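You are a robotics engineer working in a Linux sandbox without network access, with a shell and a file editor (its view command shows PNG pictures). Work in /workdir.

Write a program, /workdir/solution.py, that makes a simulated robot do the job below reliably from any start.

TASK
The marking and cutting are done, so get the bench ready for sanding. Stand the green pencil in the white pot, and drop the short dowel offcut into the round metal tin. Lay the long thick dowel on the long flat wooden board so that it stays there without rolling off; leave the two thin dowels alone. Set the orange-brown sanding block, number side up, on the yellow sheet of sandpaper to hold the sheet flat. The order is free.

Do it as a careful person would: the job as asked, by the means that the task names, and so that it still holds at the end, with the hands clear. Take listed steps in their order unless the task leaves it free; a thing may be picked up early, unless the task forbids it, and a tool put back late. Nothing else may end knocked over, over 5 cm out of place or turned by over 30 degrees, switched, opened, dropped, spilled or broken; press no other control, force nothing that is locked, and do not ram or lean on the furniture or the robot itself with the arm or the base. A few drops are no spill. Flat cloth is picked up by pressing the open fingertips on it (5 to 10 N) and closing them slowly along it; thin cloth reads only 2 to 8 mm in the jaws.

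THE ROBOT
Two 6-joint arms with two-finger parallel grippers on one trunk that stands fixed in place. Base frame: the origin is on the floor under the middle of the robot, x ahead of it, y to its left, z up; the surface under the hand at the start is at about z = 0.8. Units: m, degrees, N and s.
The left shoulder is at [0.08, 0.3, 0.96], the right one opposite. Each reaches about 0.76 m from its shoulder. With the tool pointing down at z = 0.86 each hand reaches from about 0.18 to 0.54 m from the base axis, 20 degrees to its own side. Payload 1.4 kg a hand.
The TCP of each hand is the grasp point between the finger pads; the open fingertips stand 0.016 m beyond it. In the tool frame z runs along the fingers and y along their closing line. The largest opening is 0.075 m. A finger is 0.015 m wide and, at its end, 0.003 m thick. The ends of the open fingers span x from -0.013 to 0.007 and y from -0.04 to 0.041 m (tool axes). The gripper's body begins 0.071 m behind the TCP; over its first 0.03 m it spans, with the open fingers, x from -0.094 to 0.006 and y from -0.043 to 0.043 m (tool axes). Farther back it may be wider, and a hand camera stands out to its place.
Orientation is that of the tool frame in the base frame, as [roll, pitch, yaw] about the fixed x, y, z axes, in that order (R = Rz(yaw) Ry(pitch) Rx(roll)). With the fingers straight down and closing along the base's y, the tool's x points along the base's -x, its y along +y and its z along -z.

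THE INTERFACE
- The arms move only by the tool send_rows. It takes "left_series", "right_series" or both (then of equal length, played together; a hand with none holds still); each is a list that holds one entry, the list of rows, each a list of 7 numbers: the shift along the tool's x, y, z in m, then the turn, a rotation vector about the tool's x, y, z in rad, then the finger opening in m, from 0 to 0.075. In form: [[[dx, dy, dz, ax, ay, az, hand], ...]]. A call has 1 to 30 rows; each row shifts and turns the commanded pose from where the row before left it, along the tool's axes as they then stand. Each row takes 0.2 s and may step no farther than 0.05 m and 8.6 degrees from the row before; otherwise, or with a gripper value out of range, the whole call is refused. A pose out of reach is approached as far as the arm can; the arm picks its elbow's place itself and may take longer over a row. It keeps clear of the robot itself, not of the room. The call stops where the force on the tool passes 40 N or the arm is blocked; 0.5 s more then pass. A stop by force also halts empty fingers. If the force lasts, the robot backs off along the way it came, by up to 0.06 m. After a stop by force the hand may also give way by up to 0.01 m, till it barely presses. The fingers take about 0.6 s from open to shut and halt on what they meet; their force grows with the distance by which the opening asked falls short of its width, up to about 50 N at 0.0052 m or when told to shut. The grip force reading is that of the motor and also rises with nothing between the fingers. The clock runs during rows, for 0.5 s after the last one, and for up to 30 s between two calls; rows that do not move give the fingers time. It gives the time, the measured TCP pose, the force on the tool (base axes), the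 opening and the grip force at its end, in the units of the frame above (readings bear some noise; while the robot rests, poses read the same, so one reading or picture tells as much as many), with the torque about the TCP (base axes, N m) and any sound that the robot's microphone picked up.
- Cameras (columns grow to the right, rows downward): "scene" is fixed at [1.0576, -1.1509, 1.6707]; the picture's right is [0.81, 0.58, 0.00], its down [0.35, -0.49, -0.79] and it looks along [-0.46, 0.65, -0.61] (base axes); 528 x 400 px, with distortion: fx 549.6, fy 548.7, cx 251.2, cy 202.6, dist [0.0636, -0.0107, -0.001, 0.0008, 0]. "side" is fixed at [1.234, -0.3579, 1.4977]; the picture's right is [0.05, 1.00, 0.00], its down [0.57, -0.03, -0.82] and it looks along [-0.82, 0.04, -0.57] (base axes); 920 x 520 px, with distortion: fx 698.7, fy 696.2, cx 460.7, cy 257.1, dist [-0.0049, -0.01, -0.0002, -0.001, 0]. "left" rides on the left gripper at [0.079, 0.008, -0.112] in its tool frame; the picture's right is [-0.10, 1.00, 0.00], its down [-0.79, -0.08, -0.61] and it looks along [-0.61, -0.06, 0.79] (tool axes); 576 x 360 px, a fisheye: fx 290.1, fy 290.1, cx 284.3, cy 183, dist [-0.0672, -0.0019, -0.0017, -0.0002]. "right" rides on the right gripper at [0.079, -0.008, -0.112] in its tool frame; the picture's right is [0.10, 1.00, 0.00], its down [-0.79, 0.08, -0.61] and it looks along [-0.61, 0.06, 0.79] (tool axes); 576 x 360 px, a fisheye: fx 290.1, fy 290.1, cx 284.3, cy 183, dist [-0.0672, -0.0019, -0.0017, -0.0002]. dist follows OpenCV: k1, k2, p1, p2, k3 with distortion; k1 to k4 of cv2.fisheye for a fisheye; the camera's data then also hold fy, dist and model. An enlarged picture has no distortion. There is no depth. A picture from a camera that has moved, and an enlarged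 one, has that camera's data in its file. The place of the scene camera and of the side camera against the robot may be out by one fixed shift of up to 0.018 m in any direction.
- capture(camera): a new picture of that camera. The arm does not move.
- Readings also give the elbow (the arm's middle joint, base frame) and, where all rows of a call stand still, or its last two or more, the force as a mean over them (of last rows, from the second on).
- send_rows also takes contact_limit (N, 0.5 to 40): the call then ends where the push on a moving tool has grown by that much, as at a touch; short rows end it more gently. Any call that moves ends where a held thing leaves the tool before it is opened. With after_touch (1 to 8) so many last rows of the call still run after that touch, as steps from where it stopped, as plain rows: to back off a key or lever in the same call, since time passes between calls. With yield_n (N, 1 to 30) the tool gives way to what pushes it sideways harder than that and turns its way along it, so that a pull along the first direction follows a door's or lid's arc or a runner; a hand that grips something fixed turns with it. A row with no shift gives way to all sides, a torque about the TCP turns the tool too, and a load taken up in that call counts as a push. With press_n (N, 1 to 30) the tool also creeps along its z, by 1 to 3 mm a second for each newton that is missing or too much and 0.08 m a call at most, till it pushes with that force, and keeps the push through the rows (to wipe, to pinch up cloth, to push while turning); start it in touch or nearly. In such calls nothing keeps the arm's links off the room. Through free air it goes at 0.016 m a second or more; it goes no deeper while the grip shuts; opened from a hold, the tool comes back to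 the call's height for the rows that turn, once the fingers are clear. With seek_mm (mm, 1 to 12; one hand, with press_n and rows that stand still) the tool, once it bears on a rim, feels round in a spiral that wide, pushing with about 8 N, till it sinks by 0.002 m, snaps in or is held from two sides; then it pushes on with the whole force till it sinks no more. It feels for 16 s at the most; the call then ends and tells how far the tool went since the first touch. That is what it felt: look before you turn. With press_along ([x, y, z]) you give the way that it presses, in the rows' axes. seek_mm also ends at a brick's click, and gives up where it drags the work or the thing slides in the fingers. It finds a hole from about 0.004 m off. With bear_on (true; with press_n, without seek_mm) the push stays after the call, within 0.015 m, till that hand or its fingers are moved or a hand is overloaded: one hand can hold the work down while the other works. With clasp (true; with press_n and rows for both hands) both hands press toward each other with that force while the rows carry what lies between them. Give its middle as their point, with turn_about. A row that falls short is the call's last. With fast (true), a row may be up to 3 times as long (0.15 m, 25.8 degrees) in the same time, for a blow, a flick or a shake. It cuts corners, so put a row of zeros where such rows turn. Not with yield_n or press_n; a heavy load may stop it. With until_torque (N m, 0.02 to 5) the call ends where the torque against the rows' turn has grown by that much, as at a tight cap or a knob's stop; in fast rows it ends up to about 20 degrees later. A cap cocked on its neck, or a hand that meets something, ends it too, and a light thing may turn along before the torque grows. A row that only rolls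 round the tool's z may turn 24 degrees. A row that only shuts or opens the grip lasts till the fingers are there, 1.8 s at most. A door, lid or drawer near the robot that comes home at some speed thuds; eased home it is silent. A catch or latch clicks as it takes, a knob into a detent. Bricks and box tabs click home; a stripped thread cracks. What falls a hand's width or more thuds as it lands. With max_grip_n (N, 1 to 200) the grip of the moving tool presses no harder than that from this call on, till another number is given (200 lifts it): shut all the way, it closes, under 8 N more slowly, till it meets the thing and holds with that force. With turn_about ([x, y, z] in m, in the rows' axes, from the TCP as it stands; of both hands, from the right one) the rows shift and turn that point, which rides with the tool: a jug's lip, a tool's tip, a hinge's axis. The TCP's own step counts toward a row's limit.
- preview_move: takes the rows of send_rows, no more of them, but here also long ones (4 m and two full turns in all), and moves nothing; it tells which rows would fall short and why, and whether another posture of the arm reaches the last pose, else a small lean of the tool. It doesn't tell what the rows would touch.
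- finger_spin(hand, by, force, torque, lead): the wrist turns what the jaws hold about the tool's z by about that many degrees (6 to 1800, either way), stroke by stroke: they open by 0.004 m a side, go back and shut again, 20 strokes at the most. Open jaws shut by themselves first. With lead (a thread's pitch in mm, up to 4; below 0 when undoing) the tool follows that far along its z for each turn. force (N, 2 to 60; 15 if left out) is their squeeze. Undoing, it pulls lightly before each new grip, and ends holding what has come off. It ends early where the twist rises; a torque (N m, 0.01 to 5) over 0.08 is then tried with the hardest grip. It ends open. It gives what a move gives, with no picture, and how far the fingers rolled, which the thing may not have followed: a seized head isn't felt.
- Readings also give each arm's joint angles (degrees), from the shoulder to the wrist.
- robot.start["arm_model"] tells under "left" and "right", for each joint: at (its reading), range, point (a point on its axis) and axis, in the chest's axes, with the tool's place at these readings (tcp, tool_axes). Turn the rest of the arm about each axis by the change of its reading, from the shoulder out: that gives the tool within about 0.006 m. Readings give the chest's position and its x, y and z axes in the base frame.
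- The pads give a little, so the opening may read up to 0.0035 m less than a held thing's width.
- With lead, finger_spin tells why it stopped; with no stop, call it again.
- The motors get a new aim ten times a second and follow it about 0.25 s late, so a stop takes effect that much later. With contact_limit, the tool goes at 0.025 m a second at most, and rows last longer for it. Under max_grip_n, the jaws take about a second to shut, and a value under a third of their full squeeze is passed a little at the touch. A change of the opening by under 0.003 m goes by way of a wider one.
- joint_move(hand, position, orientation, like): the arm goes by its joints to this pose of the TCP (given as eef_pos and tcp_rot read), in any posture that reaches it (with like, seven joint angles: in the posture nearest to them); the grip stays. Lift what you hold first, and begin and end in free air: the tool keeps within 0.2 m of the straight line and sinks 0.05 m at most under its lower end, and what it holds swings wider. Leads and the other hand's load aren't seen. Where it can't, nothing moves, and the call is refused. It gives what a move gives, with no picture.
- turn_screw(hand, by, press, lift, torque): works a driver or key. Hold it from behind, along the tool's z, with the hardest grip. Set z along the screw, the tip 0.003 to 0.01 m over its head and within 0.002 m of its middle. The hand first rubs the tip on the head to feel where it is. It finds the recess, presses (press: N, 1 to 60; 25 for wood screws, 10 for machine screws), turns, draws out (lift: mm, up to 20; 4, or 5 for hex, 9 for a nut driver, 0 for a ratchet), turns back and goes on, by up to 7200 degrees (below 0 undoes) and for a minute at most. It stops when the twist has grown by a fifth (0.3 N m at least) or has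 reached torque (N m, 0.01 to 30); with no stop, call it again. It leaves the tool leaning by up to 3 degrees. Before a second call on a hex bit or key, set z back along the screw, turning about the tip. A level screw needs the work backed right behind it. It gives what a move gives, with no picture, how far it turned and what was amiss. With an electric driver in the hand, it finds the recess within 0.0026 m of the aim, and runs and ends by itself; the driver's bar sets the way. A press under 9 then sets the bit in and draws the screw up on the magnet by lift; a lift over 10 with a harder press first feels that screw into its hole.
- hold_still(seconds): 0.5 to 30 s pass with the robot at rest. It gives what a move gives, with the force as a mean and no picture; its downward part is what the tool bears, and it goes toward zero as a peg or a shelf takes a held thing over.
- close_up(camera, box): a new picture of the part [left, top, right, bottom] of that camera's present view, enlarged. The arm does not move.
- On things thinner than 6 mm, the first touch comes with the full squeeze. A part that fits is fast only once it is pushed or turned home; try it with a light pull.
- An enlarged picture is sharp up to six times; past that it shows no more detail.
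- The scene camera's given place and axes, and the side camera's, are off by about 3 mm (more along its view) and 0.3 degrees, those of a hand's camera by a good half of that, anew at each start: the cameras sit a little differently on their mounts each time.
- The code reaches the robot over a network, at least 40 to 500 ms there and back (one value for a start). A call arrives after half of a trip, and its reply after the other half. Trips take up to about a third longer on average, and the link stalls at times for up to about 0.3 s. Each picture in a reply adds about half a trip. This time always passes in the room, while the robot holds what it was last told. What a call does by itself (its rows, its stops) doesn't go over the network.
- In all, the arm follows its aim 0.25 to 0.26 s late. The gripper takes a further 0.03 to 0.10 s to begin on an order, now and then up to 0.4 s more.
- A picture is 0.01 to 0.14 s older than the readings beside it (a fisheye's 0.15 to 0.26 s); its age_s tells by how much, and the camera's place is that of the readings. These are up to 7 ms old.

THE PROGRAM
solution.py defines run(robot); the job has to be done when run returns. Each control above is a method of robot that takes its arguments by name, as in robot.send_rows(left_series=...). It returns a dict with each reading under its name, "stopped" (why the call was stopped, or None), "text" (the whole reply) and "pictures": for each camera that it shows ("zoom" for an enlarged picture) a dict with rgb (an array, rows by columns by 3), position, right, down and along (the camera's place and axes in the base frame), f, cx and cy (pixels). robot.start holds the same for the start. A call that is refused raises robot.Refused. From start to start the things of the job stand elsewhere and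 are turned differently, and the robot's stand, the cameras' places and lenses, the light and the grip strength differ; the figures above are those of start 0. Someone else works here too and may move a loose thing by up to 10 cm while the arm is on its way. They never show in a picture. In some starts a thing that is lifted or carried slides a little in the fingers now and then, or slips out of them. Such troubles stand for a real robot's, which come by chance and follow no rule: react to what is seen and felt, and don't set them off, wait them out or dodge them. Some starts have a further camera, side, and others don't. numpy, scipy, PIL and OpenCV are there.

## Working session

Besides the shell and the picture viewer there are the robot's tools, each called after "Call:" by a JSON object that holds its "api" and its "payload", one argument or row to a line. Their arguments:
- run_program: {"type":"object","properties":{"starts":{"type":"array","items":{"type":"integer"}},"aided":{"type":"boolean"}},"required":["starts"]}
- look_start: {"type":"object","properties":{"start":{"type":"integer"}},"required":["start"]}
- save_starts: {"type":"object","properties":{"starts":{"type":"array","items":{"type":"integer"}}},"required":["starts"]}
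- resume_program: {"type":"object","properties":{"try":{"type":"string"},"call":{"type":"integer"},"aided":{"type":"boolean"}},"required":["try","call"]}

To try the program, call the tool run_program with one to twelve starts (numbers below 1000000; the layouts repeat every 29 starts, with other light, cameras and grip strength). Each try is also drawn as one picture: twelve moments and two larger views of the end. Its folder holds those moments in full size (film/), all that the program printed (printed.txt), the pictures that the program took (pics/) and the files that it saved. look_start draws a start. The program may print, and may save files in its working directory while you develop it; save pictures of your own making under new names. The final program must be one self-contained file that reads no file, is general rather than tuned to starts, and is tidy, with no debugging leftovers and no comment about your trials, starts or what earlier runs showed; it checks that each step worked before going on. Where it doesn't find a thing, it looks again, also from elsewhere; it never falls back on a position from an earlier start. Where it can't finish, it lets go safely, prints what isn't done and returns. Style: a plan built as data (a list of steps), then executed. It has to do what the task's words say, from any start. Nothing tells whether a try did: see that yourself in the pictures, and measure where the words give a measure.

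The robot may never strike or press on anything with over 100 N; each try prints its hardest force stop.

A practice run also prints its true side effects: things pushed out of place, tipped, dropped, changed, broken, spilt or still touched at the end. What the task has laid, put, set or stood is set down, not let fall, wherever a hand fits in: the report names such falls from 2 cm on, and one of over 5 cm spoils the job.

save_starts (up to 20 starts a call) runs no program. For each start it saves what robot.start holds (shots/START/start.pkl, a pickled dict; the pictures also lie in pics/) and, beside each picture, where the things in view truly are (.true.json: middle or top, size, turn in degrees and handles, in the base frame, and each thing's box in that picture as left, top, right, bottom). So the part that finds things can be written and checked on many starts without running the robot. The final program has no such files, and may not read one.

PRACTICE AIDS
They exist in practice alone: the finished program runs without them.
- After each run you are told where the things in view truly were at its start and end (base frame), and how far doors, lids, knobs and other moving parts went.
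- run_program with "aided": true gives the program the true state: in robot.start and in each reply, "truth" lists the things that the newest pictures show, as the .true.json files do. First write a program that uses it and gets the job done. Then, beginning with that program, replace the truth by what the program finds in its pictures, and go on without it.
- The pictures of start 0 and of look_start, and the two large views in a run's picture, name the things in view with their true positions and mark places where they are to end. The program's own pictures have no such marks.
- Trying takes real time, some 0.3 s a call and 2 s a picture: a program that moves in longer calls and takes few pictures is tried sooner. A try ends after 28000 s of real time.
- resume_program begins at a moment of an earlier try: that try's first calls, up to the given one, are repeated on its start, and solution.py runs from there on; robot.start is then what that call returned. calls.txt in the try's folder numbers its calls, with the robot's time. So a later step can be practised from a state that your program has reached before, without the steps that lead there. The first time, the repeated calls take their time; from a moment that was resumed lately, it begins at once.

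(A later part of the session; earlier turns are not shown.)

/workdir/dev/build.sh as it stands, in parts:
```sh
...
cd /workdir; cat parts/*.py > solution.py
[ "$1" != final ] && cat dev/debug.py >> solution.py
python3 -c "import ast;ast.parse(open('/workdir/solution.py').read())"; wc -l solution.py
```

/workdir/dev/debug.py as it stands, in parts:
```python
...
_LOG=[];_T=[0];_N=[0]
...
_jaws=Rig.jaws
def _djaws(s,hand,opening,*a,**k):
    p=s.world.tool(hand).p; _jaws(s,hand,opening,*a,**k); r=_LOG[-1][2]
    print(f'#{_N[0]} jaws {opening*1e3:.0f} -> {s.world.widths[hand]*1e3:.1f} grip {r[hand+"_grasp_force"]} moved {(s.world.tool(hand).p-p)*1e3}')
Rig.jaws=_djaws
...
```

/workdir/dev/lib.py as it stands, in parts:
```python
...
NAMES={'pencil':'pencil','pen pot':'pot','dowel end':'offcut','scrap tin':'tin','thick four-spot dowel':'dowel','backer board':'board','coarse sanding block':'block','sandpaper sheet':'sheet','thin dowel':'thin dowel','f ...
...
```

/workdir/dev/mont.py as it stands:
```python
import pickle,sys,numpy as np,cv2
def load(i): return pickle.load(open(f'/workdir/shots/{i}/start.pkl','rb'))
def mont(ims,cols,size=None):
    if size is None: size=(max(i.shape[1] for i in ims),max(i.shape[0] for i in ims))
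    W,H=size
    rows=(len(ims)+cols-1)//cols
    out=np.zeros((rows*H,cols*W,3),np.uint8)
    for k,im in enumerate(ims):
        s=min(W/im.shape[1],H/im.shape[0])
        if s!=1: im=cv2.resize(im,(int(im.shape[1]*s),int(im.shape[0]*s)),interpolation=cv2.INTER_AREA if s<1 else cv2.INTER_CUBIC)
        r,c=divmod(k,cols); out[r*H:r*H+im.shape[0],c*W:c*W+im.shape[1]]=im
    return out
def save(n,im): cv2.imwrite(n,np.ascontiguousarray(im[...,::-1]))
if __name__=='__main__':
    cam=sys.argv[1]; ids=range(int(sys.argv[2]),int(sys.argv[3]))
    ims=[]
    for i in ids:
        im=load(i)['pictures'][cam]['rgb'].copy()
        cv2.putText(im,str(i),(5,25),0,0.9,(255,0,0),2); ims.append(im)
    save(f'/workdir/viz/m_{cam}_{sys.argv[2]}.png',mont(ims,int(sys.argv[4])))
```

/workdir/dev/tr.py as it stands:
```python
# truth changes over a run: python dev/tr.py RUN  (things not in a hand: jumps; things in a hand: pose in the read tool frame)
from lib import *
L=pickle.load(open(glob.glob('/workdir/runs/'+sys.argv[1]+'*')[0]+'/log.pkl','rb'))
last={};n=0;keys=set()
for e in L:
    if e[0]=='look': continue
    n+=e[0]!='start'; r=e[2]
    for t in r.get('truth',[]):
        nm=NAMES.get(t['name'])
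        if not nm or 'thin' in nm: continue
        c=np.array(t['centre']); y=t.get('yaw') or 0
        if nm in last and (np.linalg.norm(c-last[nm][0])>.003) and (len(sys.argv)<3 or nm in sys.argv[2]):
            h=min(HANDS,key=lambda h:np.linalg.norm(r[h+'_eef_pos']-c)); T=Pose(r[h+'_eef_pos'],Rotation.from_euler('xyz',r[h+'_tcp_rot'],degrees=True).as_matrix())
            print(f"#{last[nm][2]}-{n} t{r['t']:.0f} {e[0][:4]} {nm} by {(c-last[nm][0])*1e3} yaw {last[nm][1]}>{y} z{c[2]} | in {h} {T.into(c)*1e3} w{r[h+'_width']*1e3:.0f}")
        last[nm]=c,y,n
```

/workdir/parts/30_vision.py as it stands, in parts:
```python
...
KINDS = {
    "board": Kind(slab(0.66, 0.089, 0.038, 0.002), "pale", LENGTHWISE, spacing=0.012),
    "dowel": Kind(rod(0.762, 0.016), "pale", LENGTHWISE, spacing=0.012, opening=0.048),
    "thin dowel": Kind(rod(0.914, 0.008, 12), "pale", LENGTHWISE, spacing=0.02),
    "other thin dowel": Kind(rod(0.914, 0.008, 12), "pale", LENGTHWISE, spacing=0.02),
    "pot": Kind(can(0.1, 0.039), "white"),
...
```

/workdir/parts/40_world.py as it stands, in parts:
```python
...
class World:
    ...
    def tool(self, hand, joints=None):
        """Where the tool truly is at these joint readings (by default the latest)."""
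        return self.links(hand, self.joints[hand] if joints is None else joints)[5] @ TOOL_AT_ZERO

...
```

Call:
{"api": "run_program", "payload": {
  "starts": [93,92,71,105,102,103],
  "aided": true
}}

```text
start 93: the program ran to its end; ended at 312 s after 123 calls; force stops 0; side effects: none; picture: runs/010_start93/film.png
truly, at the start (base frame, m): pencil middle [0.57, -0.41, 0.804], turned 90.0 degrees; pen pot middle [0.638, -0.644, 0.85], turned 31.0 degrees; dowel end middle [0.643, -0.517, 0.815], turned 57.0 degrees; scrap tin middle [0.657, -0.343, 0.835], turned 28.0 degrees; thick four-spot dowel middle [0.495, -0.283, 0.816], turned 92.0 degrees; backer board top top [0.381, -0.382, 0.838], turned 93.0 degrees; coarse sanding block middle [0.694, 0.007, 0.816], turned 89.0 degrees; sandpaper sheet middle [0.62, -0.16, 0.8], its own corners [[0.699, -0.204, 0.8], [0.679, -0.091, 0.8], [0.541, -0.115, 0.8], [0.561, -0.229, 0.8]], 100% lying open; tape measure middle [0.39, 0.27, 0.833], turned 110.0 degrees; sander switch middle [0.501, 0.457, 0.887], slid to 0.0 (shut 0.0, open 0.016); palm sander middle [0.465, 0.474, 0.867], turned 164.0 degrees; battery pack middle [0.389, 0.518, 0.885], turned 162.0 degrees; backer board middle [0.381, -0.382, 0.819], turned 93.0 degrees; fine sanding block middle [0.75, 0.28, 0.816], turned 82.0 degrees; cordless drill middle [0.449, -0.908, 0.936], turned -62.0 degrees; battery pack middle [0.448, -0.906, 0.823], turned -62.0 degrees
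truly, at the end (base frame, m): pencil middle [0.57, -0.41, 0.804], turned 90.0 degrees; pen pot middle [0.638, -0.644, 0.85], turned 31.0 degrees; dowel end middle [0.643, -0.517, 0.815], turned 57.0 degrees; scrap tin middle [0.657, -0.343, 0.835], turned 28.0 degrees; thick four-spot dowel middle [0.382, -0.383, 0.854], turned 93.0 degrees; backer board top top [0.381, -0.382, 0.838], turned 93.0 degrees; coarse sanding block middle [0.691, 0.007, 0.816], turned 89.0 degrees; sandpaper sheet middle [0.62, -0.16, 0.8], its own corners [[0.699, -0.204, 0.8], [0.679, -0.091, 0.8], [0.541, -0.115, 0.8], [0.561, -0.229, 0.8]], 100% lying open; tape measure middle [0.39, 0.27, 0.833], turned 110.0 degrees; backer board middle [0.381, -0.382, 0.819], turned 93.0 degrees; battery pack middle [0.389, 0.518, 0.885], turned 163.0 degrees; sander switch middle [0.502, 0.459, 0.887], slid to 0.0 (shut 0.0, open 0.016); palm sander middle [0.466, 0.476, 0.867], turned 166.0 degrees
truly, parts that move: sander switch slides from 0 (shut) to 16 (open) mm: 0 at the start, 0 to 0 on the way, 0 at the end; drill direction switch slides from -6 (shut) to 6 (open) mm: 6 at the start, 6 to 6 on the way, 6 at the end
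#70 JUMP right offcut 16 
While trying to drop the offcut into the tin: the offcut cannot be gripped where it is
While trying to drop the offcut into the tin: the offcut cannot be gripped where it is
While trying to drop the offcut into the tin: the offcut cannot be gripped where it is
98 drag ['block', array([-0.1,  0. ,  0. ])]
#110 JUMP scene block 103 
110 drag ['block', array([-0.1,  0. ,  0. ])]
#113 JUMP right grey block 31 
#122 JUMP scene block 93 
While trying to set the sanding block on the sandpaper: the block cannot be gripped where it is
123 drag ['block', array([-0.1,  0. ,  0. ])]
TROUBLE CRASH Traceback (most recent call last):
  File "solution.py", line 1610, in run
    try: _run(_Spy(robot))
         ~~~~^^^^^^^^^^^^^
  File "solution.py", line 1528, in run
    carry_out(rig, step)
    ~~~~~~~~~^^^^^^^^^^^
  File "solution.py", line 1520, in carry_out
    return any(succeeds(rig, step.words, attempt) for _ in range(ATTEMPTS))
  File "solution.py", line 1520, in <genexpr>
    return any(succeeds(rig, step.words, attempt) for _ in range(ATTEMPTS))
               ~~~~~~~~^^^^^^^^^^^^^^^^^^^^^^^^^^
  File "solution.py", line 1506, in succeeds
    return action(rig)
  File "solution.py", line 1515, in attempt
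    hand = pick(rig, step)
  File "solution.py", line 1335, in pick
    drag(rig, name, *remedy)
    ~~~~^^^^^^^^^^^^^^^^^^^^
  File "solution.py", line 1594, in g
    def g(rig,*a): print(f'#{_N[0]} {nm}' if nm=='find' else f'{_N[0]} {nm}',[x for x in a if isinstance(x,(str,np.ndarray))]); return f(rig,*a)
                                                                                                                                       ~^^^^^^^^
  File "solution.py", line 1290, in drag
    rig.jaws(hand, DRAG_OPENING)
    ~~~~~~~~^^^^^^^^^^^^^^^^^^^^
  File "solution.py", line 1590, in _djaws
    print(f'#{_N[0]} jaws {opening*1e3:.0f} -> {s.world.widths[hand]*1e3:.1f} grip {r[hand+"_grasp_force"]} moved {(s.world.tool(hand).p-p)*1e3}')
                                                                                    ~^^^^^^^^^^^^^^^^^^^^^
TypeError: byte indices must be integers or slices, not str

start 92: the program ran to its end; ended at 210 s after 105 calls; force stops 0; side effects: none; picture: runs/010_start92/film.png
truly, at the start (base frame, m): pencil middle [0.54, -0.43, 0.804], turned -101.0 degrees; pen pot middle [0.579, -0.671, 0.85], turned 146.0 degrees; dowel end middle [0.675, -0.527, 0.815], turned 1.0 degrees; scrap tin middle [0.65, -0.366, 0.835], turned -120.0 degrees; thick four-spot dowel middle [0.45, -0.38, 0.816], turned 90.0 degrees; backer board top top [0.331, -0.382, 0.838], turned 93.0 degrees; coarse sanding block middle [0.546, 0.065, 0.816], turned -72.0 degrees; sandpaper sheet middle [0.57, -0.16, 0.8], its own corners [[0.649, -0.204, 0.8], [0.629, -0.091, 0.8], [0.491, -0.115, 0.8], [0.511, -0.229, 0.8]], 100% lying open; tape measure middle [0.34, 0.27, 0.833], turned 110.0 degrees; sander switch middle [0.451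, 0.457, 0.887], slid to 0.0 (shut 0.0, open 0.016); palm sander middle [0.415, 0.474, 0.867], turned 164.0 degrees; battery pack middle [0.339, 0.518, 0.885], turned 162.0 degrees; backer board middle [0.331, -0.382, 0.819], turned 93.0 degrees; fine sanding block middle [0.7, 0.28, 0.816], turned 82.0 degrees; cordless drill middle [0.399, -0.908, 0.936], turned -62.0 degrees; battery pack middle [0.398, -0.906, 0.823], turned -62.0 degrees
truly, at the end (base frame, m): pencil middle [0.54, -0.43, 0.804], turned -101.0 degrees; pen pot middle [0.579, -0.671, 0.85], turned 146.0 degrees; dowel end middle [0.641, -0.369, 0.819], turned 59.0 degrees; scrap tin middle [0.65, -0.366, 0.835], turned -120.0 degrees; thick four-spot dowel middle [0.33, -0.381, 0.854], turned 93.0 degrees; backer board top top [0.331, -0.382, 0.838], turned 93.0 degrees; coarse sanding block middle [0.546, 0.065, 0.816], turned -72.0 degrees; sandpaper sheet middle [0.57, -0.16, 0.8], its own corners [[0.649, -0.204, 0.8], [0.629, -0.091, 0.8], [0.491, -0.115, 0.8], [0.511, -0.229, 0.8]], 100% lying open; tape measure middle [0.34, 0.27, 0.833], turned 110.0 degrees; backer board middle [0.331, -0.382, 0.819], turned 93.0 degrees; sander switch middle [0.451, 0.457, 0.887], slid to 0.0 (shut 0.0, open 0.016); battery pack middle [0.339, 0.518, 0.885], turned 162.0 degrees; palm sander middle [0.415, 0.474, 0.867], turned 164.0 degrees
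truly, parts that move: sander switch slides from 0 (shut) to 16 (open) mm: 0 at the start, 0 to 0 on the way, 0 at the end; drill direction switch slides from -6 (shut) to 6 (open) mm: 6 at the start, 6 to 6 on the way, 6 at the end
While trying to lay the thick dowel on the board: the dowel slipped out of the fingers
TROUBLE CRASH Traceback (most recent call last):
  File "solution.py", line 1610, in run
    try: _run(_Spy(robot))
         ~~~~^^^^^^^^^^^^^
  File "solution.py", line 1528, in run
    carry_out(rig, step)
    ~~~~~~~~~^^^^^^^^^^^
  File "solution.py", line 1520, in carry_out
    return any(succeeds(rig, step.words, attempt) for _ in range(ATTEMPTS))
  File "solution.py", line 1520, in <genexpr>
    return any(succeeds(rig, step.words, attempt) for _ in range(ATTEMPTS))
               ~~~~~~~~^^^^^^^^^^^^^^^^^^^^^^^^^^
  File "solution.py", line 1506, in succeeds
    return action(rig)
  File "solution.py", line 1515, in attempt
    hand = pick(rig, step)
  File "solution.py", line 1336, in pick
    _, hand, tool, back = hover(rig, step)
                          ~~~~~^^^^^^^^^^^
  File "solution.py", line 1314, in hover
    rig.jaws(hand, KINDS[name].opening)
    ~~~~~~~~^^^^^^^^^^^^^^^^^^^^^^^^^^^
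  File "solution.py", line 1590, in _djaws
    print(f'#{_N[0]} jaws {opening*1e3:.0f} -> {s.world.widths[hand]*1e3:.1f} grip {r[hand+"_grasp_force"]} moved {(s.world.tool(hand).p-p)*1e3}')
                                                                                    ~^^^^^^^^^^^^^^^^^^^^^
TypeError: byte indices must be integers or slices, not str

start 71: the program ran to its end; ended at 286 s after 164 calls; force stops 0; side effects: none; picture: runs/010_start71/film.png
truly, at the start (base frame, m): pencil middle [0.625, -0.399, 0.804], turned 178.0 degrees; pen pot middle [0.557, -0.606, 0.85], turned 57.0 degrees; dowel end middle [0.601, -0.457, 0.815], turned 34.0 degrees; scrap tin middle [0.632, -0.298, 0.835], turned -98.0 degrees; thick four-spot dowel middle [0.45, -0.38, 0.816], turned 90.0 degrees; backer board top top [0.331, -0.382, 0.838], turned 93.0 degrees; coarse sanding block middle [0.566, 0.094, 0.816], turned 31.0 degrees; sandpaper sheet middle [0.57, -0.16, 0.8], its own corners [[0.649, -0.204, 0.8], [0.629, -0.091, 0.8], [0.491, -0.115, 0.8], [0.511, -0.229, 0.8]], 100% lying open; tape measure middle [0.34, 0.27, 0.833], turned 110.0 degrees; sander switch middle [0.451, 0.457, 0.887], slid to 0.0 (shut 0.0, open 0.016); palm sander middle [0.415, 0.474, 0.867], turned 164.0 degrees; battery pack middle [0.339, 0.518, 0.885], turned 162.0 degrees; backer board middle [0.331, -0.382, 0.819], turned 93.0 degrees; fine sanding block middle [0.7, 0.28, 0.816], turned 82.0 degrees; cordless drill middle [0.399, -0.908, 0.936], turned -62.0 degrees; battery pack middle [0.398, -0.906, 0.823], turned -62.0 degrees
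truly, at the end (base frame, m): pencil middle [0.565, -0.589, 0.884], turned 67.0 degrees; pen pot middle [0.557, -0.606, 0.85], turned 57.0 degrees; dowel end middle [0.646, -0.304, 0.819], turned 51.0 degrees; scrap tin middle [0.632, -0.298, 0.835], turned -98.0 degrees; thick four-spot dowel middle [0.331, -0.382, 0.854], turned 93.0 degrees; backer board top top [0.331, -0.382, 0.838], turned 93.0 degrees; coarse sanding block middle [0.57, -0.16, 0.816], turned 10.0 degrees; sandpaper sheet middle [0.57, -0.16, 0.8], its own corners [[0.649, -0.205, 0.8], [0.629, -0.091, 0.8], [0.491, -0.115, 0.801], [0.511, -0.229, 0.8]], 100% lying open; tape measure middle [0.34, 0.27, 0.833], turned 110.0 degrees; backer board middle [0.331, -0.382, 0.819], turned 93.0 degrees; sander switch middle [0.451, 0.457, 0.887], slid to 0.0 (shut 0.0, open 0.016); battery pack middle [0.339, 0.518, 0.885], turned 162.0 degrees; palm sander middle [0.415, 0.474, 0.867], turned 164.0 degrees
truly, parts that move: sander switch slides from 0 (shut) to 16 (open) mm: 0 at the start, 0 to 0 on the way, 0 at the end; drill direction switch slides from -6 (shut) to 6 (open) mm: 6 at the start, 6 to 6 on the way, 6 at the end; drill speed switch slides from 0 (shut) to 14 (open) mm: 0 at the start, 0 to 0 on the way, 0 at the end; drill trigger slides from 0 (shut) to 10 (open) mm: -0 at the start, -0 to -0 on the way, -0 at the end
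#77 JUMP right other thin dowel 132 
#79 JUMP scene other thin dowel 22 
#80 JUMP side pot 15 
The bench is ready for sanding.

start 105: the program ran to its end; ended at 356 s after 202 calls; force stops 0; side effects: none; picture: runs/010_start105/film.png
truly, at the start (base frame, m): pencil middle [0.529, -0.322, 0.804], turned -75.0 degrees; pen pot middle [0.551, -0.697, 0.85], turned -72.0 degrees; dowel end middle [0.685, -0.574, 0.815], turned 121.0 degrees; scrap tin middle [0.64, -0.316, 0.835], turned -4.0 degrees; thick four-spot dowel middle [0.45, -0.38, 0.816], turned 90.0 degrees; backer board top top [0.331, -0.382, 0.838], turned 93.0 degrees; coarse sanding block middle [0.629, 0.075, 0.816], turned -107.0 degrees; sandpaper sheet middle [0.57, -0.16, 0.8], its own corners [[0.649, -0.204, 0.8], [0.629, -0.091, 0.8], [0.491, -0.115, 0.8], [0.511, -0.229, 0.8]], 100% lying open; tape measure middle [0.34, 0.27, 0.833], turned 110.0 degrees; backer board middle [0.331, -0.382, 0.819], turned 93.0 degrees; sander switch middle [0.451, 0.457, 0.887], slid to 0.0 (shut 0.0, open 0.016); palm sander middle [0.415, 0.474, 0.867], turned 164.0 degrees; battery pack middle [0.339, 0.518, 0.885], turned 162.0 degrees; fine sanding block middle [0.7, 0.28, 0.816], turned 82.0 degrees; thin dowel middle [0.747, -0.29, 0.808], turned 90.0 degrees; thin dowel middle [0.786, -0.32, 0.808], turned 90.0 degrees
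truly, at the end (base frame, m): pencil middle [0.569, -0.696, 0.882], turned 178.0 degrees; pen pot middle [0.551, -0.697, 0.85], turned -72.0 degrees; dowel end middle [0.629, -0.314, 0.819], turned 114.0 degrees; scrap tin middle [0.64, -0.316, 0.835], turned -5.0 degrees; thick four-spot dowel middle [0.333, -0.382, 0.854], turned 93.0 degrees; backer board top top [0.331, -0.382, 0.838], turned 93.0 degrees; coarse sanding block middle [0.576, -0.159, 0.816], turned -170.0 degrees; sandpaper sheet middle [0.57, -0.16, 0.8], its own corners [[0.649, -0.204, 0.8], [0.629, -0.091, 0.8], [0.491, -0.116, 0.801], [0.511, -0.229, 0.8]], 100% lying open; tape measure middle [0.34, 0.27, 0.833], turned 110.0 degrees; backer board middle [0.331, -0.382, 0.819], turned 93.0 degrees; sander switch middle [0.451, 0.457, 0.887], slid to 0.0 (shut 0.0, open 0.016); battery pack middle [0.339, 0.518, 0.885], turned 162.0 degrees; palm sander middle [0.415, 0.474, 0.867], turned 164.0 degrees
truly, parts that move: sander switch slides from 0 (shut) to 16 (open) mm: 0 at the start, 0 to 0 on the way, 0 at the end; spare bar clamp release lever turns from 0 (shut) to 22 (open) degrees: -0 at the start, -0 to -0 on the way, -0 at the end; drill direction switch slides from -6 (shut) to 6 (open) mm: 6 at the start, 6 to 6 on the way, 6 at the end; drill speed switch slides from 0 (shut) to 14 (open) mm: 0 at the start, 0 to 0 on the way, 0 at the end; drill trigger slides from 0 (shut) to 10 (open) mm: -0 at the start, -0 to -0 on the way, -0 at the end
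#161 JUMP scene pencil 28 right
#162 JUMP side pencil 25 right
183 check pencil_is_in_pot True in 9 calls
The bench is ready for sanding.

start 102: the program ran to its end; ended at 355 s after 196 calls; force stops 0; side effects: none; picture: runs/010_start102/film.png
truly, at the start (base frame, m): pencil middle [0.471, -0.375, 0.804], turned 91.0 degrees; pen pot middle [0.521, -0.658, 0.85], turned 30.0 degrees; dowel end middle [0.559, -0.448, 0.815], turned -34.0 degrees; scrap tin middle [0.546, -0.329, 0.835], turned 178.0 degrees; thick four-spot dowel middle [0.388, -0.297, 0.816], turned -88.0 degrees; backer board top top [0.281, -0.382, 0.838], turned 93.0 degrees; coarse sanding block middle [0.513, 0.043, 0.816], turned -11.0 degrees; sandpaper sheet middle [0.52, -0.16, 0.8], its own corners [[0.599, -0.204, 0.8], [0.579, -0.091, 0.8], [0.441, -0.115, 0.8], [0.461, -0.229, 0.8]], 100% lying open; tape measure middle [0.29, 0.27, 0.833], turned 110.0 degrees; sander switch middle [0.401, 0.457, 0.887], slid to 0.0 (shut 0.0, open 0.016); palm sander middle [0.365, 0.474, 0.867], turned 164.0 degrees; battery pack middle [0.289, 0.518, 0.885], turned 162.0 degrees; backer board middle [0.281, -0.382, 0.819], turned 93.0 degrees; fine sanding block middle [0.65, 0.28, 0.816], turned 82.0 degrees; cordless drill middle [0.349, -0.908, 0.936], turned -62.0 degrees; battery pack middle [0.348, -0.906, 0.823], turned -62.0 degrees
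truly, at the end (base frame, m): pencil middle [0.518, -0.64, 0.882], turned -87.0 degrees; pen pot middle [0.521, -0.658, 0.85], turned 30.0 degrees; dowel end middle [0.548, -0.331, 0.819], turned 26.0 degrees; scrap tin middle [0.546, -0.329, 0.835], turned 178.0 degrees; thick four-spot dowel middle [0.281, -0.381, 0.854], turned -87.0 degrees; backer board top top [0.281, -0.382, 0.838], turned 93.0 degrees; coarse sanding block middle [0.516, -0.161, 0.816], turned 10.0 degrees; sandpaper sheet middle [0.52, -0.16, 0.8], its own corners [[0.599, -0.205, 0.8], [0.579, -0.091, 0.8], [0.441, -0.116, 0.801], [0.461, -0.229, 0.8]], 100% lying open; tape measure middle [0.29, 0.27, 0.833], turned 110.0 degrees; sander switch middle [0.401, 0.457, 0.887], slid to 0.0 (shut 0.0, open 0.016); backer board middle [0.281, -0.382, 0.819], turned 93.0 degrees; palm sander middle [0.365, 0.474, 0.867], turned 164.0 degrees; fine sanding block middle [0.65, 0.28, 0.816], turned 82.0 degrees
truly, parts that move: sander switch slides from 0 (shut) to 16 (open) mm: 0 at the start, 0 to 0 on the way, 0 at the end; drill direction switch slides from -6 (shut) to 6 (open) mm: 6 at the start, 6 to 6 on the way, 6 at the end; drill speed switch slides from 0 (shut) to 14 (open) mm: 0 at the start, 0 to 0 on the way, 0 at the end; drill trigger slides from 0 (shut) to 10 (open) mm: -0 at the start, -0 to -0 on the way, -0 at the end; spare bar clamp release lever turns from 0 (shut) to 22 (open) degrees: -0 at the start, -0 to -0 on the way, -0 at the end; drill chuck turns from 0 (shut) to 360 (open) degrees: 0 at the start, 0 to 0 on the way, 0 at the end; spare bar clamp sliding jaw slides from 0 (shut) to 155 (open) mm: 35 at the start, 35 to 35 on the way, 35 at the end
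#45 JUMP right offcut 773 
#73 JUMP scene offcut 784 
#118 JUMP right grey block 392 
#168 JUMP scene pencil 14 right
#173 JUMP side grey block 287 
The bench is ready for sanding.

start 103: the program ran to its end; ended at 309 s after 173 calls; force stops 0; side effects: none; picture: runs/010_start103/film.png
truly, at the start (base frame, m): pencil middle [0.512, -0.416, 0.804], turned -106.0 degrees; pen pot middle [0.622, -0.64, 0.85], turned -112.0 degrees; dowel end middle [0.683, -0.431, 0.815], turned 58.0 degrees; scrap tin middle [0.635, -0.307, 0.835], turned -127.0 degrees; thick four-spot dowel middle [0.45, -0.38, 0.816], turned 90.0 degrees; backer board top top [0.331, -0.382, 0.838], turned 93.0 degrees; coarse sanding block middle [0.488, 0.088, 0.816], turned -6.0 degrees; sandpaper sheet middle [0.57, -0.16, 0.8], its own corners [[0.649, -0.204, 0.8], [0.629, -0.091, 0.8], [0.491, -0.115, 0.8], [0.511, -0.229, 0.8]], 100% lying open; tape measure middle [0.34, 0.27, 0.833], turned 110.0 degrees; sander switch middle [0.451, 0.457, 0.887], slid to 0.0 (shut 0.0, open 0.016); palm sander middle [0.415, 0.474, 0.867], turned 164.0 degrees; battery pack middle [0.339, 0.518, 0.885], turned 162.0 degrees; backer board middle [0.331, -0.382, 0.819], turned 93.0 degrees; fine sanding block middle [0.7, 0.28, 0.816], turned 82.0 degrees; cordless drill middle [0.399, -0.908, 0.936], turned -62.0 degrees; battery pack middle [0.398, -0.906, 0.823], turned -62.0 degrees
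truly, at the end (base frame, m): pencil middle [0.625, -0.639, 0.895], turned 107.0 degrees; pen pot middle [0.622, -0.64, 0.85], turned -111.0 degrees; dowel end middle [0.611, -0.31, 0.82], turned 94.0 degrees; scrap tin middle [0.635, -0.307, 0.835], turned -127.0 degrees; thick four-spot dowel middle [0.331, -0.383, 0.854], turned 92.0 degrees; backer board top top [0.331, -0.382, 0.838], turned 93.0 degrees; coarse sanding block middle [0.568, -0.16, 0.816], turned 10.0 degrees; sandpaper sheet middle [0.57, -0.16, 0.8], its own corners [[0.649, -0.204, 0.8], [0.629, -0.091, 0.8], [0.491, -0.115, 0.801], [0.511, -0.229, 0.8]], 100% lying open; tape measure middle [0.34, 0.27, 0.833], turned 110.0 degrees; backer board middle [0.331, -0.382, 0.819], turned 93.0 degrees; sander switch middle [0.451, 0.457, 0.887], slid to 0.0 (shut 0.0, open 0.016); battery pack middle [0.339, 0.518, 0.885], turned 162.0 degrees; palm sander middle [0.415, 0.474, 0.867], turned 164.0 degrees
truly, parts that move: sander switch slides from 0 (shut) to 16 (open) mm: 0 at the start, 0 to 0 on the way, 0 at the end; drill direction switch slides from -6 (shut) to 6 (open) mm: 6 at the start, 6 to 6 on the way, 6 at the end; spare bar clamp release lever turns from 0 (shut) to 22 (open) degrees: -0 at the start, -0 to -0 on the way, -0 at the end; spare bar clamp trigger turns from 0 (shut) to 24 (open) degrees: -0 at the start, -0 to -0 on the way, -0 at the end; drill speed switch slides from 0 (shut) to 14 (open) mm: 0 at the start, 0 to 0 on the way, 0 at the end; drill trigger slides from 0 (shut) to 10 (open) mm: -0 at the start, -0 to -0 on the way, -0 at the end
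#22 JUMP right offcut 34 
#34 JUMP scene offcut 35 
The bench is ready for sanding.
```

```bash
cd /workdir && python3 - <<'EOF'
s=open('dev/debug.py').read()
s=s.replace("p=s.world.tool(hand).p; _jaws(s,hand,opening,*a,**k); r=_LOG[-1][2]\n","p=s.world.tool(hand).p; n=_N[0]; _jaws(s,hand,opening,*a,**k); r=_LOG[-1][2]\n    if n==_N[0]: return\n")
open('dev/debug.py','w').write(s)
s=open('dev/tr.py').read()
s=s.replace("    for t in r.get('truth',[]):","    if 'right_eef_pos' not in r: continue\n    for t in r.get('truth',[]):").replace("nm=NAMES.get(t['name'])","nm=NAMES.get(t['name'],t['name'] if t['name'] in('palm sander','tape measure','cordless drill') else None)").replace(">.003)",">(.003 if nm in KINDS else .0005))")
open('dev/tr.py','w').write(s)
EOF
cat > dev/sh.sh <<'EOF'
#!/bin/bash
awk -v a=$2 -v b=$3 '{n=$1; sub(/#/,"",n); n+=0; if(n>0)m=n; if(m>=a&&m<=b)print}' /workdir/runs/$1/trace.txt | cut -c1-${4:-150}
EOF
chmod +x dev/sh.sh; export OPENBLAS_NUM_THREADS=1; python3 dev/tr.py 010_start93 "palm sander,block"; dev/sh.sh 010_start93 63 71; dev/sh.sh 010_start93 99 109;  python3 - <<'EOF'
import sys; sys.path.insert(0,'dev')
import cv2
from mont import mont,save
ims=[cv2.imread(f'runs/010_start{r}/v{n:03d}.jpg')[...,::-1] for r,n in [(93,70),(102,45),(105,161)]]
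save('viz/a.png',mont(ims,3,(528,340)))
EOF
```

```text
#84-89 t212 send palm sander by [1. 2. 0.] yaw 165.0>140.0 z0.867 | in left [ 25.4 -45.1  34.7] w75
#118-119 t303 send block by [-3.  0.  0.] yaw 89.0>89.0 z0.816 | in right [-37.9 -21.3  94.6] w12
#63 travel left to [520.6 433.9 891.4] err [-0.2 -0.9 -2. ]
#64 t122 left 0.5s --93-----72 moved [] pencil[-0.   5.8 -0. ] offcut[-128.6  997.5   -0. ]
#65 travel left to [ 324.5  299.7 1058. ] err [-0.4  0.4 -0.5]
#66 travel right to [ 641.3 -363.8  922.2] err [ 1.2 -0.5  2. ]
#67 t134 right 0.4s 999--9-97-- moved [] pencil[ 0.   5.9 -0. ] offcut[-128.8  998.3   -0. ]
#68 travel right to [ 322.4 -298.5 1061.6] err [0.7 0.9 1.5]
#69 travel right to [ 387.3 -298.9  999.7] err [-1.8  0.4 -4.2]
#70 JUMP right offcut 16 
#70 t144 right 1.0s 99939999999 moved ['offcut'] pencil[-0.   5.9 -0. ] offcut[-125.2 1009.9    0. ]
While trying to drop the offcut into the tin: the offcut cannot be gripped where it is
#71 travel right to [ 322.9 -298.6 1061.6] err [-1.1  0.3  0.2]
#71 find ['offcut', 'tin']
#99 jaws 12 -> 12.3 grip 0.0 moved [-0.8 -0.8  0.7]
#100 travel left to [693.6  34.1 872.6] err [-0.3  1.6  0.4]
#101 t260 left 2.2s --2223892-- moved [] pencil[-0.2  5.7 -0.1] offcut[-124.6 1012.1    0. ]
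#102 settle x1 to [693.6  34.1 857.6] err [-0.2 -2.   0.8] first [-0.2 -2.   0.8] lead [-0.4 -1.6 -6.3] F [-9.3  3.9  0.3]
#106 settle x4 to [693.6  34.1 843.6] err [ 2.5 -1.5  3.1] first [ 1.4 -0.8  3.3] lead [ -8.6   5.2 -15.4] F [ 6.4 -2.2  1.3]
#109 travel left to [ 323.7  299.9 1059.6] err [-0.1  0.5  0.5]
#109 find ['block']
```

View /workdir/viz/a.png

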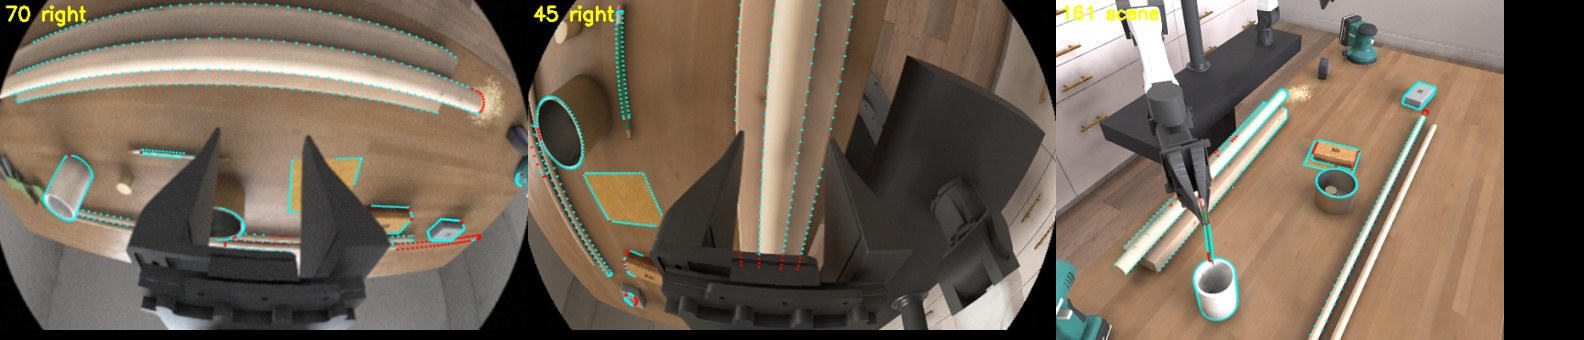

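```bash
cd /workdir && wc -l parts/*.py dev/*.py && cat parts/10_geometry.py parts/20_robot.py
```

```text
   134 parts/10_geometry.py
    86 parts/20_robot.py
   259 parts/30_vision.py
   311 parts/40_world.py
   287 parts/50_planning.py
   131 parts/60_rig.py
   325 parts/70_job.py
    49 dev/cam0.py
    34 dev/col0.py
   112 dev/core0.py
    82 dev/debug.py
    20 dev/err0.py
    29 dev/err1.py
    30 dev/err2.py
    30 dev/err3.py
    32 dev/exhead.py
     9 dev/fr0.py
    27 dev/fr1.py
    27 dev/fr2.py
    45 dev/kin.py
    18 dev/kin0.py
    61 dev/lib.py
    20 dev/mont.py
    39 dev/pnp.py
    27 dev/reach.py
    10 dev/t_find.py
    16 dev/t_log.py
    23 dev/t_plan.py
    29 dev/tab.py
    16 dev/tr.py
     6 dev/vv.py
  2324 total
import itertools
from collections import namedtuple

import cv2
import numpy as np
from scipy.spatial import ConvexHull
from scipy.spatial.transform import Rotation

BENCH_Z = 0.8
UP = np.array([0.0, 0.0, 1.0])


# ---------------------------------------------------------------- geometry

def unit(v):
    return v / (np.linalg.norm(v, axis=-1, keepdims=True) + 1e-12)


def turn(rotvec):
    return Rotation.from_rotvec(rotvec).as_matrix()


def rotvec(matrix):
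    return Rotation.from_matrix(matrix).as_rotvec()


def heading(v):
    return np.degrees(np.arctan2(v[1], v[0]))


def toward(degrees):
    return np.array([np.cos(np.radians(degrees)), np.sin(np.radians(degrees)), 0.0])


class Pose:
    """A rigid placement, or a batch of them: position p and rotation R."""

    def __init__(self, p=(0, 0, 0), R=None):
        self.p = np.array(p, float)
        self.R = np.eye(3) if R is None else np.array(R, float)

    def __matmul__(self, other):
        return Pose((self.R @ other.p[..., None])[..., 0] + self.p, self.R @ other.R)

    def __getitem__(self, index):
        return Pose(self.p[index], self.R[index])

    def inverse(self):
        back = self.R.swapaxes(-1, -2)
        return Pose(-(back @ self.p[..., None])[..., 0], back)

    def out(self, points):
        return points @ self.R.swapaxes(-1, -2) + (self.p if self.p.ndim == 1 else self.p[:, None])

    def into(self, points):
        return (points - self.p) @ self.R

    def shifted(self, shift):
        return Pose(self.p + shift, self.R)

    def nudged(self, delta):
        """Shifted by delta[:3] and turned about its own origin by delta[3:], in the outer axes."""
        return Pose(self.p + delta[..., :3], turn(delta[..., 3:]) @ self.R)

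    def minus(self, other):
        """The nudge that takes the other pose to this one."""
        return np.r_[self.p - other.p, rotvec(self.R @ other.R.T)]


def flat_pose(x, y, z, yaw=0.0):
    return Pose((x, y, z), turn(UP * np.radians(yaw)))


class Solid:
    """A convex body: its face planes, and short pieces of its edges for outlines."""

    def __init__(self, corners, spacing=0.006):
        corners = np.array(corners, float)
        hull = ConvexHull(corners)
        self.corners = corners[hull.vertices]
        self.middle = self.corners.mean(0)
        self.radius = np.linalg.norm(self.corners - self.middle, axis=1).max()
        self.planes = np.unique(hull.equations.round(6), axis=0)
        normals, pieces = hull.equations[:, :3], []
        for face, (triangle, neighbours) in enumerate(zip(hull.simplices, hull.neighbors)):
            for k, other in enumerate(neighbours):
                if other > face and normals[face] @ normals[other] < 0.9999:
                    a, b = corners[np.delete(triangle, k)]
                    n = int(np.ceil(np.linalg.norm(b - a) / spacing))
                    pieces += [(a + (b - a) * (i + 0.5) / n, (b - a) / n, normals[face], normals[other])
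                               for i in range(n)]
        self.middles, self.spans, self.left, self.right = np.moveaxis(np.array(pieces), 1, 0)

    def gap(self, points):
        """A lower bound of each point's distance to the body, negative inside."""
        return (points @ self.planes[:, :3].T + self.planes[:, 3]).max(-1)

    def crossing(self, eye, points, margin):
        """Where the lines from the eye (0) through the points (1) enter the body; inf if they miss."""
        rays, entry = points - eye, np.full(len(points), np.inf)
        miss = np.linalg.norm(np.cross(unit(rays), self.middle - eye), axis=1)
        near = miss < self.radius + 2 * margin
        height = self.planes[:, :3] @ eye + self.planes[:, 3] - margin
        slope = self.planes[:, :3] @ rays[near].T
        at = -height[:, None] / np.where(abs(slope) < 1e-9, 1e-9, slope)
        enter = np.where(slope < 0, at, -np.inf).max(0)
        leave = np.where(slope >= 0, at, np.inf).min(0)
        entry[near] = np.where((enter < leave) & (leave > 0), enter, np.inf)
        return entry


def box(low, high):
    return np.array(list(itertools.product(*zip(low, high))), float)


def slab(length, width, height, chamfer=0.0):
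    half = np.array([length, width, height]) / 2
    return np.vstack([box(-h, h) for h in half - chamfer * (1 - np.eye(3))])


def lathe(profile, axis, sides=24):
    """Corners of a round body from (place along the axis, radius) pairs."""
    a = np.linspace(0, 2 * np.pi, sides, endpoint=False)
    rings = [np.c_[np.full(sides, s), r * np.cos(a), r * np.sin(a)] for s, r in profile]
    return np.roll(np.vstack(rings), axis, axis=1)


def rod(length, radius, sides=24):
    return lathe([(-length / 2, radius), (length / 2, radius)], 0, sides)


def can(height, radius, sides=24):
    return lathe([(-height / 2, radius), (height / 2, radius)], 2, sides)


# ---------------------------------------------------------------- the robot's build

HANDS = ("right", "left")
SHOULDER = {"left": np.array([0.06, 0.3, 0.96]), "right": np.array([0.06, -0.3, 0.96])}
# An arm's zero posture has the upper arm upright and the forearm and tool level; places are from the shoulder.
JOINT_POINTS = np.array([[0, 0, 0], [0.02, 0, 0], [0.02, 0, 0.264], [0.265, 0, 0.324],
                         [0.339, 0, 0.324], [0.339, 0, 0.324]])
JOINT_AXES = np.eye(3)[[2, 1, 1, 1, 2, 0]]
JOINT_LOW = np.radians([-100, -60, -68, -88, -80, -118])
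JOINT_HIGH = np.radians([100, 110, 85, 88, 80, 118])
TOOL_AT_ZERO = Pose((0.5053, 0, 0.28), [[0, 0, 1], [0, 1, 0], [-1, 0, 0]])
OPEN = 0.075
TIP = 0.016
CAMERA_PLACE = np.array([0.079, 0, -0.112])


def other_hand(hand):
    return HANDS[hand == HANDS[0]]


def link_poses(joints):
    """How each of the six links has moved from the zero posture."""
    moved, out = Pose(), []
    for k, (point, axis) in enumerate(zip(JOINT_POINTS, JOINT_AXES)):
        R = turn(joints[..., k, None] * axis)
        moved = moved @ Pose(point - R @ point, R)
        out.append(moved)
    return out


def joints_for(tool):
    """Joint angles for tool poses given from the shoulder; out of reach, the elbow comes out straight."""
    wrist = tool.p - tool.R @ (TOOL_AT_ZERO.R.T @ (TOOL_AT_ZERO.p - JOINT_POINTS[5]))
    swing = np.arctan2(wrist[..., 1], wrist[..., 0])
    R = turn(-swing[..., None] * UP) @ tool.R
    pitch = np.arctan2(-R[..., 2, 2], R[..., 0, 2])
    R = turn(-pitch[..., None] * JOINT_AXES[1]) @ R
    link = JOINT_POINTS[4, 0] - JOINT_POINTS[3, 0]
    ahead = np.hypot(wrist[..., 0], wrist[..., 1]) - JOINT_POINTS[1, 0] - link * np.cos(pitch)
    above = wrist[..., 2] + link * np.sin(pitch)
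    forearm = JOINT_POINTS[3] - JOINT_POINTS[2]
    a, b = JOINT_POINTS[2, 2], np.linalg.norm(forearm)
    bend = np.arccos(np.clip((ahead ** 2 + above ** 2 - a * a - b * b) / (2 * a * b), -1, 1))
    lean = np.arctan2(ahead, above) - np.arctan2(b * np.sin(bend), a + b * np.cos(bend))
    elbow = bend - np.arctan2(forearm[0], forearm[2])
    return np.stack([swing, lean, elbow, pitch - lean - elbow, np.arcsin(np.clip(R[..., 1, 2], -1, 1)),
                     np.arctan2(R[..., 2, 1], -R[..., 2, 0])], -1)


def joint_room(joints):
    """Degrees left to the nearest joint limit."""
    return np.degrees(np.minimum(joints - JOINT_LOW, JOINT_HIGH - joints).min(-1))


def tool_axes(yaw, tilt):
    """Fingers down, then leaning by tilt toward the heading yaw, with a level closing line."""
    angles = np.stack(np.broadcast_arrays(yaw, -np.asarray(tilt, float)), -1)
    return Rotation.from_euler("ZY", angles, degrees=True).as_matrix() @ np.diag([-1.0, 1.0, -1.0])


def bar(a, b, radius):
    a, b = np.array(a, float), np.array(b, float)
    along = Rotation.align_vectors([b - a], [[1, 0, 0]])[0].as_matrix()
    return Pose((a + b) / 2, along).out(rod(np.linalg.norm(b - a), radius, 8))


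def finger_part(sections, side):
    """Corners from (z, back edge, thickness) sections; the inner face is at y = 0."""
    return [(x, side * y, z) for z, back, thick in sections for x in (back, 0.007) for y in (0, thick)]


FINGER_SECTIONS = ([(TIP, -0.008, 0.003), (0.008, -0.013, 0.005), (-0.05, -0.045, 0.021)],
                   [(-0.05, -0.045, 0.021), (-0.066, -0.094, 0.023), (-0.08, -0.094, 0.023)])
FINGERS = [(side, Solid(finger_part(sections, side), 0.007)) for side in (-1, 1) for sections in FINGER_SECTIONS]
PALM = [Solid(box((-0.094, -0.044, -0.101), (0.006, 0.044, -0.071)), 0.015),
        Solid(bar((-0.044, 0, -0.1), (-0.044, 0, -0.2), 0.032), 0.02)]
CAMERA_PARTS = [Solid(Pose((0.086, 0, -0.121), turn([0, -0.66, 0])).out(slab(0.024, 0.042, 0.024)), 0.012),
                Solid(bar((-0.02, 0, -0.13), (0.08, 0, -0.122), 0.013), 0.015)]
ARM_LINKS = [(0, Solid(bar((0, 0, -0.07), (0, 0, 0.04), 0.05), 0.04)),
             (1, Solid(bar((0.02, 0, -0.03), (0.02, 0, 0.3), 0.05), 0.04)),
             (2, Solid(bar((0.0, 0, 0.3), (0.29, 0, 0.324), 0.05), 0.04)),
             (3, Solid(box((0.235, -0.036, 0.29), (0.372, 0.036, 0.422)), 0.03))]
TRUNK = [Solid(box((-0.12, -0.43, 0.8), (0.15, 0.43, 0.895)), 1.0),
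         Solid(bar((0, 0, 0.89), (0, 0, 1.8), 0.035), 1.0)]
```

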